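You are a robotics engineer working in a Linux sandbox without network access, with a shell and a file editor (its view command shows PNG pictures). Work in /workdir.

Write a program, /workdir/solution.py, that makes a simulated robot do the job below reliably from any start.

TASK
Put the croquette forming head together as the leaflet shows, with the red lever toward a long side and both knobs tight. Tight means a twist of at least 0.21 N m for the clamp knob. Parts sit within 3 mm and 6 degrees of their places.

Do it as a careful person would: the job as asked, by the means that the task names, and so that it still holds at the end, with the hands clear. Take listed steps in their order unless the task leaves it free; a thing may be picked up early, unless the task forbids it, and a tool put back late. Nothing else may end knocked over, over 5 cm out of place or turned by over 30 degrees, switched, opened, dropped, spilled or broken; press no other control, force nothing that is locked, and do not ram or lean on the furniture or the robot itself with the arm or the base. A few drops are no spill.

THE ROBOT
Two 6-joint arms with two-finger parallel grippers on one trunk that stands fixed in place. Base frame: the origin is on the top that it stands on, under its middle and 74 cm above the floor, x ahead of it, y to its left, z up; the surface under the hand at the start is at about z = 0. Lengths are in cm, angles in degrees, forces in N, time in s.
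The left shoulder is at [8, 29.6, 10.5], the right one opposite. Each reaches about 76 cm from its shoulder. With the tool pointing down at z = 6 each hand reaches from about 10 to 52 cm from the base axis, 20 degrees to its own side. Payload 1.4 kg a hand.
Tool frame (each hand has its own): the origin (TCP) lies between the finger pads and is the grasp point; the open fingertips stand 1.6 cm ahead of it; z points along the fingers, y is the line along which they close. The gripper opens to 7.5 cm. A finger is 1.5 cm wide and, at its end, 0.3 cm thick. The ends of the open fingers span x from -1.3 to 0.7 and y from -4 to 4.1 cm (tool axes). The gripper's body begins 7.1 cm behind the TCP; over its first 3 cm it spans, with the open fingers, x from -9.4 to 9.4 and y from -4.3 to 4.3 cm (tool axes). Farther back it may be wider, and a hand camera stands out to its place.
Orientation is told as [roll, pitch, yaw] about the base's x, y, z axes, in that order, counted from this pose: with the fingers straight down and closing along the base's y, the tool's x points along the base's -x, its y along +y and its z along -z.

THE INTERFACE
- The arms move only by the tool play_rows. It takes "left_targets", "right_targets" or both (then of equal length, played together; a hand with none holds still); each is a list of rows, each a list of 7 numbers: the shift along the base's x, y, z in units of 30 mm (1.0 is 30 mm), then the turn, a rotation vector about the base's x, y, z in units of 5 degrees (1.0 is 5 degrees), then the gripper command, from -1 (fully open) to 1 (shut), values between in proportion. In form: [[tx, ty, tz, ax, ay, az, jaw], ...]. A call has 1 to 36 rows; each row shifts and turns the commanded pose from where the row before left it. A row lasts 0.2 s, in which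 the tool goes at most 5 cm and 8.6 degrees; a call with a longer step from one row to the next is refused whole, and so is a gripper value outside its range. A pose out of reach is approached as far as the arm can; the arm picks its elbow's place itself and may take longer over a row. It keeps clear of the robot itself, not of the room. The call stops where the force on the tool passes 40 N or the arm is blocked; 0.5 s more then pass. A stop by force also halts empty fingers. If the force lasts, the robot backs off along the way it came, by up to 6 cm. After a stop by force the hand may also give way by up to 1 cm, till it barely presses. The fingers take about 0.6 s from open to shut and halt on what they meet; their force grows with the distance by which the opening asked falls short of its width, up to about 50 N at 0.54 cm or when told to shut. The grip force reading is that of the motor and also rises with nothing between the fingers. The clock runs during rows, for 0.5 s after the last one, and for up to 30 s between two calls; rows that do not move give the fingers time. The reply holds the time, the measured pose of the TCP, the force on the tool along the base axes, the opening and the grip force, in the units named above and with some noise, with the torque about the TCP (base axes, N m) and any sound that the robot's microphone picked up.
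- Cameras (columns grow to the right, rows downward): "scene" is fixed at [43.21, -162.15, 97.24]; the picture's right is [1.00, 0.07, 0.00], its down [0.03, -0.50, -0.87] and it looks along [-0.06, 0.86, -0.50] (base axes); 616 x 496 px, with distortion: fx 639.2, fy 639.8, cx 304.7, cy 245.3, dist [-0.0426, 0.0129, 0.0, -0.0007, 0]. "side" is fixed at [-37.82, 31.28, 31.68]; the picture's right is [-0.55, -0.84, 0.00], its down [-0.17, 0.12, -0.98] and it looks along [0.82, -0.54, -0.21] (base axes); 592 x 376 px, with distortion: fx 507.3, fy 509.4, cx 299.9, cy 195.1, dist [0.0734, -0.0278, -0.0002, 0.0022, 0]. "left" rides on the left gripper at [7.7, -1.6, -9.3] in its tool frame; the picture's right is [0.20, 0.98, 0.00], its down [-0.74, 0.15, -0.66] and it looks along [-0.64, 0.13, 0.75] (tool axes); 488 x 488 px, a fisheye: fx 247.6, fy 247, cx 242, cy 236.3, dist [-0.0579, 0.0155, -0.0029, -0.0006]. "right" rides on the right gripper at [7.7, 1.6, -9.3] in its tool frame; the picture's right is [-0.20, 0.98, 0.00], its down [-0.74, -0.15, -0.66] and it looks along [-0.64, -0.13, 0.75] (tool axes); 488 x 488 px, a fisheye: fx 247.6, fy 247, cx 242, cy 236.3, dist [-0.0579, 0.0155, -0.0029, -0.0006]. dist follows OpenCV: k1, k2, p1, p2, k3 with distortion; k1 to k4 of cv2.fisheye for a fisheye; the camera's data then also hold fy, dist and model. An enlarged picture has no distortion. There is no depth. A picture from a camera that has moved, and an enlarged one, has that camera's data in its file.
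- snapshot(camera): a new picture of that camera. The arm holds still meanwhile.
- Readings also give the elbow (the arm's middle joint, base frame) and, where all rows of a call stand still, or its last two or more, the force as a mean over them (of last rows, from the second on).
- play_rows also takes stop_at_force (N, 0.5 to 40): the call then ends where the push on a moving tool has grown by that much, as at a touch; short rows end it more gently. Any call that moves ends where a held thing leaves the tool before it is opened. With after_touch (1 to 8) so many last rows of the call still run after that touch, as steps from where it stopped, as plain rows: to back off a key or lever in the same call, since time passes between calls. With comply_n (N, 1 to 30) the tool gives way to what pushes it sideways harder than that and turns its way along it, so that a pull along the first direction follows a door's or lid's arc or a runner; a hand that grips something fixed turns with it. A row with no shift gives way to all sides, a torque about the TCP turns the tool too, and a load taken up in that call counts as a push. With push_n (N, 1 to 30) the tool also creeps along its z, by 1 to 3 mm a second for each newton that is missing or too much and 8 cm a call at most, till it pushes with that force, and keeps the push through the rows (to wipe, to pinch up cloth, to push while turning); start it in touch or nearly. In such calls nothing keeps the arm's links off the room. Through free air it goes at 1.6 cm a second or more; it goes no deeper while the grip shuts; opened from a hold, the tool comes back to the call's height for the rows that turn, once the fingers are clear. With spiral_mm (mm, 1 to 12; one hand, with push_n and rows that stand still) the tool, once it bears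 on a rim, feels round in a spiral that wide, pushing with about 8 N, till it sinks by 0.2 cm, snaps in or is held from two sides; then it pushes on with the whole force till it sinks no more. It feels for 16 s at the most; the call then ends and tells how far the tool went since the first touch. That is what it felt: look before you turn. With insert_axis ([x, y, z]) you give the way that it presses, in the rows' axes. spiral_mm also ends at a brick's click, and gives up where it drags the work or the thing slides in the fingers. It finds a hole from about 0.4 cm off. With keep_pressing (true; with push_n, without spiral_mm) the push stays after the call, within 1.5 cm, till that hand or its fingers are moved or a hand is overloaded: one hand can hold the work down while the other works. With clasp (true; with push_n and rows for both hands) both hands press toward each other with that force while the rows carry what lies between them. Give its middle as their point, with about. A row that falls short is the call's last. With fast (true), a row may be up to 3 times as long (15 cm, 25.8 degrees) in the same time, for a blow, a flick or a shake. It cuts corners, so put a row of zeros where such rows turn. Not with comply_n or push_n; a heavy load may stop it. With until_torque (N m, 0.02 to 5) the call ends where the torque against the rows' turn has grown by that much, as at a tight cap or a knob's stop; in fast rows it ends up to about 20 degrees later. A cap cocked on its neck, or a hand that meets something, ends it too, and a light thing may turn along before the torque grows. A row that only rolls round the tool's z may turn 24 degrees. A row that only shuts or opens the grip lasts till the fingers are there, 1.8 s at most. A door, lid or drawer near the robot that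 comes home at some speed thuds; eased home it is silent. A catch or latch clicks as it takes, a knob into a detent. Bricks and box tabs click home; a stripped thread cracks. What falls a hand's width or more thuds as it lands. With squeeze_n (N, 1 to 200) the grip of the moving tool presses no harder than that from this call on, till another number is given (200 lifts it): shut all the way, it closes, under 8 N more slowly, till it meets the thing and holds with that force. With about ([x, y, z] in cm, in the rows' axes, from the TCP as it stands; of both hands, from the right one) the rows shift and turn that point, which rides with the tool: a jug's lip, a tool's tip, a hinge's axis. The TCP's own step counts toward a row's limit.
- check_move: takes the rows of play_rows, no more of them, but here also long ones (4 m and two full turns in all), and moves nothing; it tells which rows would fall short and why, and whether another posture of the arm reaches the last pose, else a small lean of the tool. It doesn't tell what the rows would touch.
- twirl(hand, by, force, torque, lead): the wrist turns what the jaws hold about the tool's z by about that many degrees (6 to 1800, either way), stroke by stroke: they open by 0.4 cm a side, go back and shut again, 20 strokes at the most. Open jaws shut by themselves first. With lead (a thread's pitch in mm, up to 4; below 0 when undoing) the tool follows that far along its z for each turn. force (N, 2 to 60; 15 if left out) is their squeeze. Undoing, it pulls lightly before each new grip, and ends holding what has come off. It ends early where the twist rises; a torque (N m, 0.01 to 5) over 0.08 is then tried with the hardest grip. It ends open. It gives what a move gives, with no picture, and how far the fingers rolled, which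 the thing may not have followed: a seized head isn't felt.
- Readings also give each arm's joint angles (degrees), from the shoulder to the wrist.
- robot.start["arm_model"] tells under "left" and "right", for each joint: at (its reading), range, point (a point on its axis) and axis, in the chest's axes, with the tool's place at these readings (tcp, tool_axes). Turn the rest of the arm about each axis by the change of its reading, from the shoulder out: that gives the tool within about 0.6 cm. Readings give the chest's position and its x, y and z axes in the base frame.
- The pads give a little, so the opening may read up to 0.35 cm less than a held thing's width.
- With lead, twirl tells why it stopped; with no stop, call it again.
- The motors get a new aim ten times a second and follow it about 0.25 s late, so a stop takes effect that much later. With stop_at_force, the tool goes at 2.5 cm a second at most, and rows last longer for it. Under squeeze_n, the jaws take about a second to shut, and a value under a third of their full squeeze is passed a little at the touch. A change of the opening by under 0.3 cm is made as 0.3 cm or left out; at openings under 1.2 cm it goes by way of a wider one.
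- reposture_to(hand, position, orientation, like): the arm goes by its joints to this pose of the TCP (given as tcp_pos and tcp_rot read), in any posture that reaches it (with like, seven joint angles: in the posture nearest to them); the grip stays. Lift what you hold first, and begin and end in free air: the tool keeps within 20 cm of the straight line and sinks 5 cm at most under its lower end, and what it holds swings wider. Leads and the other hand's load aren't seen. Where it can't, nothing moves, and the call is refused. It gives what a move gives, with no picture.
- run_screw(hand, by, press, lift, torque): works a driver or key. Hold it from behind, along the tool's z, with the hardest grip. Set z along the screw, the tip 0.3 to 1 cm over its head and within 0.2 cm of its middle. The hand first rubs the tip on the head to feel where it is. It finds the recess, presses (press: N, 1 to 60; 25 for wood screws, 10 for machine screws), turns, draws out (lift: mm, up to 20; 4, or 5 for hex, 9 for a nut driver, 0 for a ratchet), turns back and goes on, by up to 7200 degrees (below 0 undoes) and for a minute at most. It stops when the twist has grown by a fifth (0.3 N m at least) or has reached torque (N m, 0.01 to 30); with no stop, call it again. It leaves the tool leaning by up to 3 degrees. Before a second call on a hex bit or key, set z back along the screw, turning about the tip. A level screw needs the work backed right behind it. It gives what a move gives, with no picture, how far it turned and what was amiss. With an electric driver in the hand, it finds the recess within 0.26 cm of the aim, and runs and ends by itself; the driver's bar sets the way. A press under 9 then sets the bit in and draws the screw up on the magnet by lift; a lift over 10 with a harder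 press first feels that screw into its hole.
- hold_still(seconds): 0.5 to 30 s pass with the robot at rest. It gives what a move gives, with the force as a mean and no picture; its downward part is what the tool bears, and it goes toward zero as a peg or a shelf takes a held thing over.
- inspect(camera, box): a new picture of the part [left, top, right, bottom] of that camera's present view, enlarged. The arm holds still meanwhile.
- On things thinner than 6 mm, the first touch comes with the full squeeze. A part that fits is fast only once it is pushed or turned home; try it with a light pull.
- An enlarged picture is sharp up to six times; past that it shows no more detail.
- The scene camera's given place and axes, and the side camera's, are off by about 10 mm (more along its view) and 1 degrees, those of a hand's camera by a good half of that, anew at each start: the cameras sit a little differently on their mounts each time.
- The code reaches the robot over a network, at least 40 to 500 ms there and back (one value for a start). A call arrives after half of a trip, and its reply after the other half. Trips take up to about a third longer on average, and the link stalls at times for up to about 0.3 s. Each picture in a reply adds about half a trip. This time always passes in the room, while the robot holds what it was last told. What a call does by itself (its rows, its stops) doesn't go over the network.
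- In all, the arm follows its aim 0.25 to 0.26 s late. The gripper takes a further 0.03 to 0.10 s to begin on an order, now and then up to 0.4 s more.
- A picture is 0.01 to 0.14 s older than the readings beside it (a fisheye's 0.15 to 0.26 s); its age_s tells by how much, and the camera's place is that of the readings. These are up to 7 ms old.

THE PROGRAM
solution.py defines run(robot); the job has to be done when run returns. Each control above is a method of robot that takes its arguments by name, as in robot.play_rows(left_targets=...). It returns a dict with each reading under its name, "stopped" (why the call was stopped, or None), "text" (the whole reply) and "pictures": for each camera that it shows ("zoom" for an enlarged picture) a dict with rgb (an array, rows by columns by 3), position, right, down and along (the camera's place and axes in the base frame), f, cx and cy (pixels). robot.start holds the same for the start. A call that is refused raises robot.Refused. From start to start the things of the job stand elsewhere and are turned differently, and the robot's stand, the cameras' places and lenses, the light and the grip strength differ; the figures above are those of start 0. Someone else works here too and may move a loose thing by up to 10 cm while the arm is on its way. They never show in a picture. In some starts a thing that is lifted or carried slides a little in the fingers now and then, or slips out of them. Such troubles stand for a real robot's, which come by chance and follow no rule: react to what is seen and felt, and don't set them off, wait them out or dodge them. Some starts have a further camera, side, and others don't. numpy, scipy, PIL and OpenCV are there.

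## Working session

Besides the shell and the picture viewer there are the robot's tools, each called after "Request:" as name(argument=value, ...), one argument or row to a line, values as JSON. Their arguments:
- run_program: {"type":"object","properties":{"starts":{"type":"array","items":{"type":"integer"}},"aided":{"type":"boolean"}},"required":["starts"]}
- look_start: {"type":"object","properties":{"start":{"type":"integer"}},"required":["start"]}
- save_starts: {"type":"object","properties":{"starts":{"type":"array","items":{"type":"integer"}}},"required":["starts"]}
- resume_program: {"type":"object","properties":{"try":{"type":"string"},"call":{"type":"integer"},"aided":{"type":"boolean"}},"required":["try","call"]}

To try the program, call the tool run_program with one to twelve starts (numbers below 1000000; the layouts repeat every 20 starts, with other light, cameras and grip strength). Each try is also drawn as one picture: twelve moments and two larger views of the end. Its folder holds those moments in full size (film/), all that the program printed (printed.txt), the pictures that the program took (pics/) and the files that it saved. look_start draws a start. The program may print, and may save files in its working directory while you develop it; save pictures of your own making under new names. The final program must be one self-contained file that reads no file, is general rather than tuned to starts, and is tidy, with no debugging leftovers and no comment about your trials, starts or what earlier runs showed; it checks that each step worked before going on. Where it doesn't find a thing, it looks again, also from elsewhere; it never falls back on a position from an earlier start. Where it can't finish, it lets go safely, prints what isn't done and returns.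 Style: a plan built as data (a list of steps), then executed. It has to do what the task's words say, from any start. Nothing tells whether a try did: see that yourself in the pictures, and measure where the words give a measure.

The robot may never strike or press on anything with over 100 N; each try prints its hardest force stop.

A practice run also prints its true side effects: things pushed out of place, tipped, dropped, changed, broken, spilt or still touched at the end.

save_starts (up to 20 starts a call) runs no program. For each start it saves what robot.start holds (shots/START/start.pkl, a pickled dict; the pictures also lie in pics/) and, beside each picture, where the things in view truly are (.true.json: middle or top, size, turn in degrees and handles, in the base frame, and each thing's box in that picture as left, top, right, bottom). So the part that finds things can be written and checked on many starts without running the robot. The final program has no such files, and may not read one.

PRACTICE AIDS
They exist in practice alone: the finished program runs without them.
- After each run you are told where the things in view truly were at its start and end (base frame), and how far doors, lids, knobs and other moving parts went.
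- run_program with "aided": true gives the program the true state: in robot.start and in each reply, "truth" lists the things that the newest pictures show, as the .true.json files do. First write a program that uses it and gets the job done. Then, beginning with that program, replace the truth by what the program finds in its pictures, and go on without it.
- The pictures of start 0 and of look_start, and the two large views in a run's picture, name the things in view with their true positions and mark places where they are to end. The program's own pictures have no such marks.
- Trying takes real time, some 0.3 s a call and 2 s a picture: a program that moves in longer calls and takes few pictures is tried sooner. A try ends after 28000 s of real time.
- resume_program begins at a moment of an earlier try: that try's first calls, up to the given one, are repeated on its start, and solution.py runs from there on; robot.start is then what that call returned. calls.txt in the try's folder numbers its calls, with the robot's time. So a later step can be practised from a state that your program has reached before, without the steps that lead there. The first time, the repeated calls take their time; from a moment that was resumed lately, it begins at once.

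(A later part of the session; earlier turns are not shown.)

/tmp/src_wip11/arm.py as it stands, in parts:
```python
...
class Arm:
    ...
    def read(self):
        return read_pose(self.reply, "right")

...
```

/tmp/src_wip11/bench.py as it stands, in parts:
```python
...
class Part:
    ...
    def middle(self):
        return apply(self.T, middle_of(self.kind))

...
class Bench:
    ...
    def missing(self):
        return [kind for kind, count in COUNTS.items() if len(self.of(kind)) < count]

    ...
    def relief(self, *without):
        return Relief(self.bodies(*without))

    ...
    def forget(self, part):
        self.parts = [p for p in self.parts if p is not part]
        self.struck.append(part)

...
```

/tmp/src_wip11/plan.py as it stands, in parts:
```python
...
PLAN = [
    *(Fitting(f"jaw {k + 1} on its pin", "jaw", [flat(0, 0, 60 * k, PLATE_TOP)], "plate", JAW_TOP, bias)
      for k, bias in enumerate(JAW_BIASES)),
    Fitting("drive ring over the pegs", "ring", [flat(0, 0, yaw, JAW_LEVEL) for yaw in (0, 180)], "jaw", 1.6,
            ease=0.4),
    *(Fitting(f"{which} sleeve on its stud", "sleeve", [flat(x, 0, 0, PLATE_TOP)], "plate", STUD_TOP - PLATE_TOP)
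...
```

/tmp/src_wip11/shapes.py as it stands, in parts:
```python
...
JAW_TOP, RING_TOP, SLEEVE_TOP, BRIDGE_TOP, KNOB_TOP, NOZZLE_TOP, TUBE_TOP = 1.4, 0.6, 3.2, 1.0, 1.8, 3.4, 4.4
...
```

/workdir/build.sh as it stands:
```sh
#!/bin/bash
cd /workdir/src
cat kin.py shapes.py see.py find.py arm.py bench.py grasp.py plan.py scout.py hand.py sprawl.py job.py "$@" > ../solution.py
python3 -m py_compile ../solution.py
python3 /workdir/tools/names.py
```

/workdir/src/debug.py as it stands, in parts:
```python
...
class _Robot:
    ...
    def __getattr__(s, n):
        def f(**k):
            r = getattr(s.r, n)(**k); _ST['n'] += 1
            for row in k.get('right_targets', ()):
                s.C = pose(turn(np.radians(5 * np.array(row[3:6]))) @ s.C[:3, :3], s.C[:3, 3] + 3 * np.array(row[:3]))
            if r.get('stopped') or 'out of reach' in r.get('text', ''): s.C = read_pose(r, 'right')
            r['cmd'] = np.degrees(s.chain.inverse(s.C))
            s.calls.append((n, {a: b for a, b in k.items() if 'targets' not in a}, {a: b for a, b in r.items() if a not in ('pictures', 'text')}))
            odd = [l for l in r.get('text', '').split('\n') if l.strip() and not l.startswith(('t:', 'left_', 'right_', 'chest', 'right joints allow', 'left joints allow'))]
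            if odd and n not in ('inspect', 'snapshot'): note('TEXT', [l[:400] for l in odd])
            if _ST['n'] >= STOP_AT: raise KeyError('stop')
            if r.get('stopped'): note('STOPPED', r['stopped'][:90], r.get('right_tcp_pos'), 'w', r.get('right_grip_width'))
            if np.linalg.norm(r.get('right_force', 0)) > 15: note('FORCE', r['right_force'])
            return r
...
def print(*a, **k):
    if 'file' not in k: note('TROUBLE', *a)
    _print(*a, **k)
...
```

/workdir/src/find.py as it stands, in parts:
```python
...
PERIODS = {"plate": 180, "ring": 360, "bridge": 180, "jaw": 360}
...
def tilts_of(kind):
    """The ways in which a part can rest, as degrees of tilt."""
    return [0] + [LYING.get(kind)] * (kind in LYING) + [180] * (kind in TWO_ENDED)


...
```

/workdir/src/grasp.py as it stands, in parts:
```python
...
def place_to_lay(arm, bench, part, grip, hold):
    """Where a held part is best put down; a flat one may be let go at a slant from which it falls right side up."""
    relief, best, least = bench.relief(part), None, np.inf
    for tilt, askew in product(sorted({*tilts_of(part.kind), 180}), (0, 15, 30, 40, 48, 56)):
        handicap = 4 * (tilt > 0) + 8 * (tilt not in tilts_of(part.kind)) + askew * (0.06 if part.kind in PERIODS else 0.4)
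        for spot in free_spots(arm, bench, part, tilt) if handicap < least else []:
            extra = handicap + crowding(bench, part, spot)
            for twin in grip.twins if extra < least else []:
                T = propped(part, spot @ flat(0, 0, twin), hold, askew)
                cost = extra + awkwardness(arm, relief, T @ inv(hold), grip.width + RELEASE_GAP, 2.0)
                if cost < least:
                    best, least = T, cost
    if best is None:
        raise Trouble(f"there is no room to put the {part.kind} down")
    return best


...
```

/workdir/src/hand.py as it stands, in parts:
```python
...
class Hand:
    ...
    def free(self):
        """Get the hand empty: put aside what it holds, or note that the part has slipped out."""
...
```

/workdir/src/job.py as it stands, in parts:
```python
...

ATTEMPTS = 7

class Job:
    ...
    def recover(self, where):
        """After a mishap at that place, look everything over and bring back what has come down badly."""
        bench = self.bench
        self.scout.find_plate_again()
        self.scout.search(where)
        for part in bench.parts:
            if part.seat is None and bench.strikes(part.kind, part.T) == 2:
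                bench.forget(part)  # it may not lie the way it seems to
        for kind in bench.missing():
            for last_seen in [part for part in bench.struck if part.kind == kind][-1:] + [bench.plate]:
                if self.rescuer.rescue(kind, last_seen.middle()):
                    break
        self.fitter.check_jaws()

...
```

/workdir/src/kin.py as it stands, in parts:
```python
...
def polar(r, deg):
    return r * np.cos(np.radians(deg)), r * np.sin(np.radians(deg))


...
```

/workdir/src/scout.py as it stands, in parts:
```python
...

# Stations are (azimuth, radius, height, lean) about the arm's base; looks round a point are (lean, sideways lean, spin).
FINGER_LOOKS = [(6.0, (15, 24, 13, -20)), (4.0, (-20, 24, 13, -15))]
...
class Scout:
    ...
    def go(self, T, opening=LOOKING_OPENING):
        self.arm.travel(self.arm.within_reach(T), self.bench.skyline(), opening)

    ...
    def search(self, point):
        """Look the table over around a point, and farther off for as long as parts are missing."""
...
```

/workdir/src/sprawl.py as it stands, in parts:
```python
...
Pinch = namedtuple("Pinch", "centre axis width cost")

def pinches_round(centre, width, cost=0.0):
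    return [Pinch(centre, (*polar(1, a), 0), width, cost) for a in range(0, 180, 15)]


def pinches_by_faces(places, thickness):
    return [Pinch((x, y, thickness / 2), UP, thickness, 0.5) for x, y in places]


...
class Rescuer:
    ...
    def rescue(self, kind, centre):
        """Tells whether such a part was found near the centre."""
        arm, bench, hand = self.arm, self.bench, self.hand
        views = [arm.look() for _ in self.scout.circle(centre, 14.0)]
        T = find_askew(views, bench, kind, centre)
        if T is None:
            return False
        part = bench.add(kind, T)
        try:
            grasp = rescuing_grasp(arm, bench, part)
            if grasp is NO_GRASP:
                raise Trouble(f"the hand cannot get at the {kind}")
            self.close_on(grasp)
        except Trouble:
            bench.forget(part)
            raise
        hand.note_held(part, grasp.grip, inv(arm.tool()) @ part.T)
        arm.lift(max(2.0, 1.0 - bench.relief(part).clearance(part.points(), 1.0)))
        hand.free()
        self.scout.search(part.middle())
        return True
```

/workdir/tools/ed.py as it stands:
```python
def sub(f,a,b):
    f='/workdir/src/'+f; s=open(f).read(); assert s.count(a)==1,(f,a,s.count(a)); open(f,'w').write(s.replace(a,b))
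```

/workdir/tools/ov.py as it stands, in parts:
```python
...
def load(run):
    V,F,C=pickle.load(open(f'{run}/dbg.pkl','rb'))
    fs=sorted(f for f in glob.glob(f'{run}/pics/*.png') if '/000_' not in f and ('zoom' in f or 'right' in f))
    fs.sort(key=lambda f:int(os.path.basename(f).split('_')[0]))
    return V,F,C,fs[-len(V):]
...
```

View /tmp/a.png

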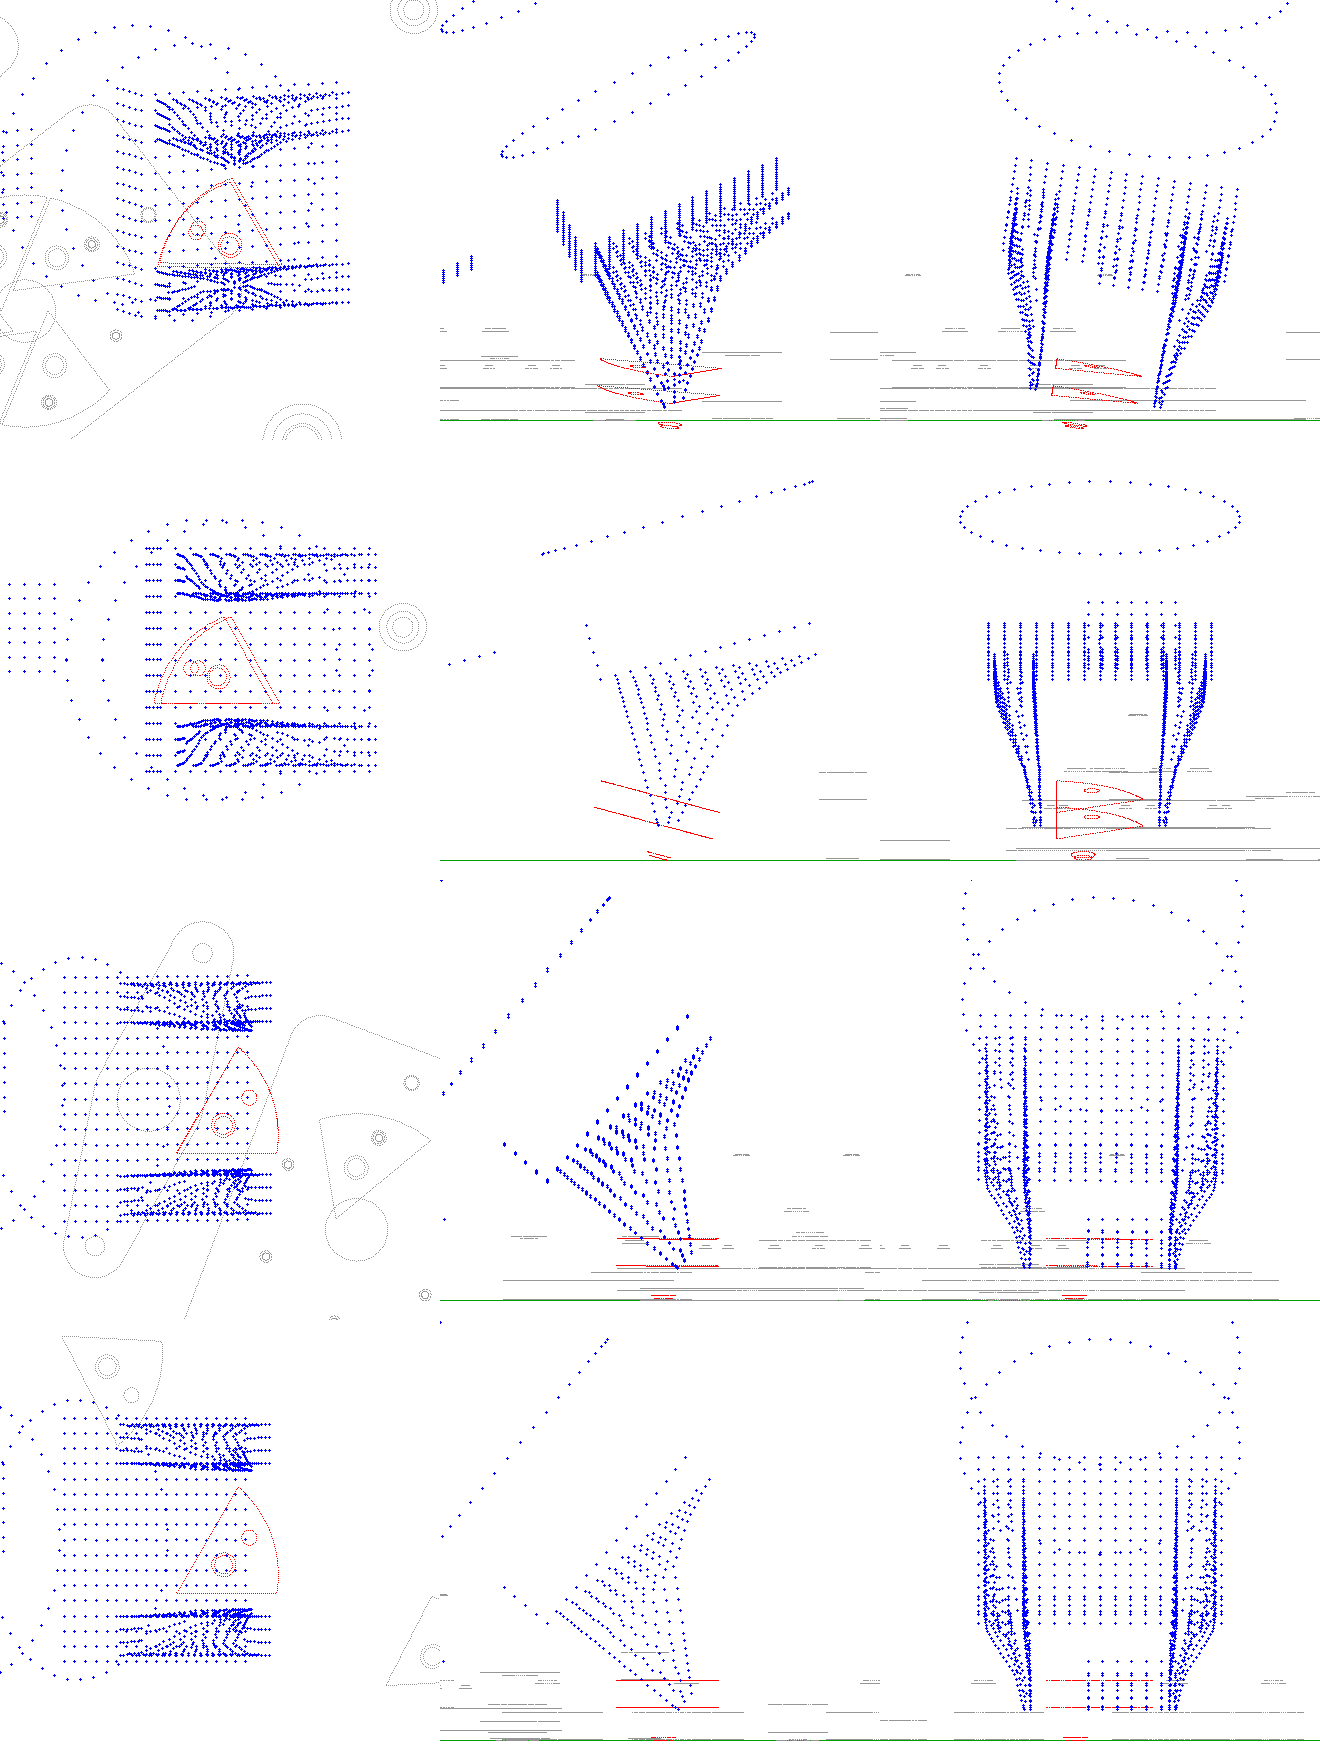

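```bash
cd /workdir; python3 - <<'E'
exec(open('/workdir/tools/ed.py').read())
sub('sprawl.py','''        hand.free()
        self.scout.search(part.middle())
        return True
''','''        hand.free()
        bench.forget(part)
        self.scout.search(part.middle())
        return True

    def bring_back(self, kind):
        """Look where such a part was last seen and at the work; turning it over can take more than one go."""
        for _ in range(3):
            places = [part for part in self.bench.struck if part.kind == kind][-1:] + [self.bench.plate]
            if kind not in self.bench.missing() or not any(self.rescue(kind, place.middle()) for place in places):
                return
''')
sub('sprawl.py','''        """Tells whether such a part was found near the centre."""''','''        """Move such a part from near the centre to a free spot; tells whether there was one."""''')
sub('job.py','''            for last_seen in [part for part in bench.struck if part.kind == kind][-1:] + [bench.plate]:
                if self.rescuer.rescue(kind, last_seen.middle()):
                    break
''','''            self.rescuer.bring_back(kind)
''')
sub('job.py','part.T) == 2:','part.T) >= 2:')
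sub('job.py','ATTEMPTS = 7','ATTEMPTS = 9')
sub('grasp.py','''        handicap = 4 * (tilt > 0) + 8 * (tilt not in tilts_of(part.kind)) + askew * (0.06 if part.kind in PERIODS else 0.4)
''','''        handicap = 4 * (tilt > 0) + 8 * (tilt not in tilts) + askew * (0.06 if part.kind in PERIODS else 0.4)
''')
sub('grasp.py','''    relief, best, least = bench.relief(part), None, np.inf
    for tilt, askew in product(sorted({*tilts_of(part.kind), 180}), (0, 15, 30, 40, 48, 56)):
''','''    relief, tilts, best, least = bench.relief(part), tilts_of(part.kind), None, np.inf
    for tilt, askew in product(sorted({*tilts, 180}), (0, 15, 30, 40, 48, 56)):
''')
import pickle
for s in (34,35,38,42): print(s,pickle.load(open(f'/workdir/runs/035_start{s}/state1.pkl','rb'))['start']['right_tcp_pos'])
E
awk 'length>120{print FILENAME": "FNR}' src/{kin,shapes,see,find,arm,bench,grasp,plan,scout,hand,sprawl,job}.py; grep -n "PINCHES = " -A12 src/sprawl.py
```

```text
34 [39.67, -29.68, 12.36]
35 [39.76, -29.66, 11.78]
38 [39.64, -29.79, 11.93]
42 [39.78, -29.66, 11.72]
src/scout.py: 5
src/sprawl.py: 23
20:PINCHES = {
21-    "jaw": pinches_round(PEG + 2.2 * UP, 1.2) + pinches_round(PEG + 2.6 * UP, 1.2, 1.0)
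22-    + pinches_by_faces([(1.35, 1.1), (4.5, -0.9), (3.9, 2.6)], JAW_TOP)
23-    + [Pinch((3.42, 1.79, 0.7), (*polar(1, 60), 0), 4.34, 1.5), Pinch((4.15, 0.4, 0.7), (*polar(1, -60), 0), 5.32, 2.0)],
24-    "ring": [Pinch((*polar(3.54, a), 0.5), (*polar(1, a), 0), 4.2, 0.0) for a in range(-45, 226, 15)]
25-    + pinches_round((0, -LEVER, 1.8), 1.8, 2.0)
26-    + pinches_by_faces([polar(4.2, a) for a in range(-60, 241, 15)], RING_TOP),
27-    "bridge": [Pinch((0, 0, 0.7), (0, 1, 0), 5.5, 0.0)]
28-    + pinches_by_faces([(0, 1.8), (0, -1.8), (3, 0), (-3, 0), (7, 0), (-7, 0)], BRIDGE_TOP),
29-} | {kind: pinches_round(heights[0] * UP, GRIPS[kind].width) for kind, heights in SIDE_HEIGHTS.items()}
30-
31-
32-def spread_tips(steepest, step):
```

```bash
cd /workdir; python3 - <<'E'
exec(open('/workdir/tools/ed.py').read())
sub('sprawl.py','''def pinches_round(centre, width, cost=0.0):
    return [Pinch(centre, (*polar(1, a), 0), width, cost) for a in range(0, 180, 15)]
''','''def pinch_across(centre, heading, width, cost=0.0):
    return Pinch(centre, (*polar(1, heading), 0), width, cost)


def pinches_round(centre, width, cost=0.0):
    return [pinch_across(centre, heading, width, cost) for heading in range(0, 180, 15)]
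''')
sub('sprawl.py','''    + pinches_by_faces([(1.35, 1.1), (4.5, -0.9), (3.9, 2.6)], JAW_TOP)
    + [Pinch((3.42, 1.79, 0.7), (*polar(1, 60), 0), 4.34, 1.5), Pinch((4.15, 0.4, 0.7), (*polar(1, -60), 0), 5.32, 2.0)],
    "ring": [Pinch((*polar(3.54, a), 0.5), (*polar(1, a), 0), 4.2, 0.0) for a in range(-45, 226, 15)]
''','''    + [pinch_across((3.42, 1.79, 0.7), 60, 4.34, 1.5), pinch_across((4.15, 0.4, 0.7), -60, 5.32, 2.0)]
    + pinches_by_faces([(1.35, 1.1), (4.5, -0.9), (3.9, 2.6)], JAW_TOP),
    "ring": [pinch_across((*polar(3.54, a), 0.5), a, 4.2) for a in range(-45, 226, 15)]
''')
sub('sprawl.py','''    "bridge": [Pinch((0, 0, 0.7), (0, 1, 0), 5.5, 0.0)]
''','''    "bridge": [pinch_across((x, 0, 0.7), 90, 5.5 - 0.22 * abs(x), 0.7 * abs(x)) for x in (0, 2.5, -2.5)]
    + [pinch_across((0, y, 0.7), 90, 1.25, 1.5) for y in (2.17, -2.17)]
''')
sub('scout.py','''# Stations are (azimuth, radius, height, lean) about the arm's base; looks round a point are (lean, sideways lean, spin).''','''# Stations about the arm's base are (azimuth, radius, height, lean); those round a point are (lean, side lean, spin).''')
E
cat > src/cfg.py <<'E'
SKIP=(11,13)
DROPS={'second sleeve':1,'bridge':2,'nozzle':1,'filling':2}
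DROP_SPAN={'bridge':(0.3,0.9),'sleeve':(0.55,0.95),'nozzle':(0.5,0.95),'tube':(0.5,0.95),'knob':(0.5,0.95)}
DROP_TIP={}
_run2=run
def run(robot):
    global SKIP,DROPS,DROP_SPAN,DROP_TIP
    if list(robot.start['right_tcp_pos']) in ([39.67,-29.68,12.36],[39.76,-29.66,11.78],[39.64,-29.79,11.93],[39.78,-29.66,11.72]):
        SKIP=(7,8,9,10,11,12,13,14,15)
        DROPS={'jaw 2':1,'jaw 4':1,'jaw 6':1,'drive':2}
        DROP_SPAN={'jaw':(0.1,0.7),'ring':(0.35,0.75)}
        DROP_TIP={'jaw':0.7}
    _run2(robot)
E
cat src/plan.py | tail -12; python3 - <<'E'
import sys;sys.argv=sys.argv[:1]
exec(open('/workdir/tools/dev.py').read())
print([(k,s.name) for k,s in enumerate(PLAN)])
E
./build.sh debug.py drop.py cfg.py
```

```text
      for k, bias in enumerate(JAW_BIASES)),
    Fitting("drive ring over the pegs", "ring", [flat(0, 0, yaw, JAW_LEVEL) for yaw in (0, 180)], "jaw", 1.6,
            ease=0.4),
    *(Fitting(f"{which} sleeve on its stud", "sleeve", [flat(x, 0, 0, PLATE_TOP)], "plate", STUD_TOP - PLATE_TOP)
      for which, x in STUDS),
    Fitting("bridge on the studs", "bridge", [flat(0, 0, 0, BRIDGE_LEVEL)], "plate", STUD_TOP - BRIDGE_LEVEL),
    *(step for which, x in STUDS for step in (
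        Fitting(f"{which} knob on its stud", "knob", [flat(x, 0, 0, THREAD_LEVEL)], "plate", STUD_TOP - THREAD_LEVEL),
        Screwing(f"{which} knob screwed tight", flat(x, 0, 0, KNOB_LEVEL)))),
    Fitting("nozzle in the bridge", "nozzle", [flat(0, 0, 0, NOZZLE_LEVEL)], "bridge", SPIGOT),
    Fitting("filling tube in the nozzle", "tube", [flat(0, 0, 0, NOZZLE_LEVEL + NOZZLE_TOP - SHANK)], "nozzle", SHANK),
]
[(0, 'jaw 1 on its pin'), (1, 'jaw 2 on its pin'), (2, 'jaw 3 on its pin'), (3, 'jaw 4 on its pin'), (4, 'jaw 5 on its pin'), (5, 'jaw 6 on its pin'), (6, 'drive ring over the pegs'), (7, 'first sleeve on its stud'), (8, 'second sleeve on its stud'), (9, 'bridge on the studs'), (10, 'first knob on its stud'), (11, 'first knob screwed tight'), (12, 'second knob on its stud'), (13, 'second knob screwed tight'), (14, 'nozzle in the bridge'), (15, 'filling tube in the nozzle')]
```

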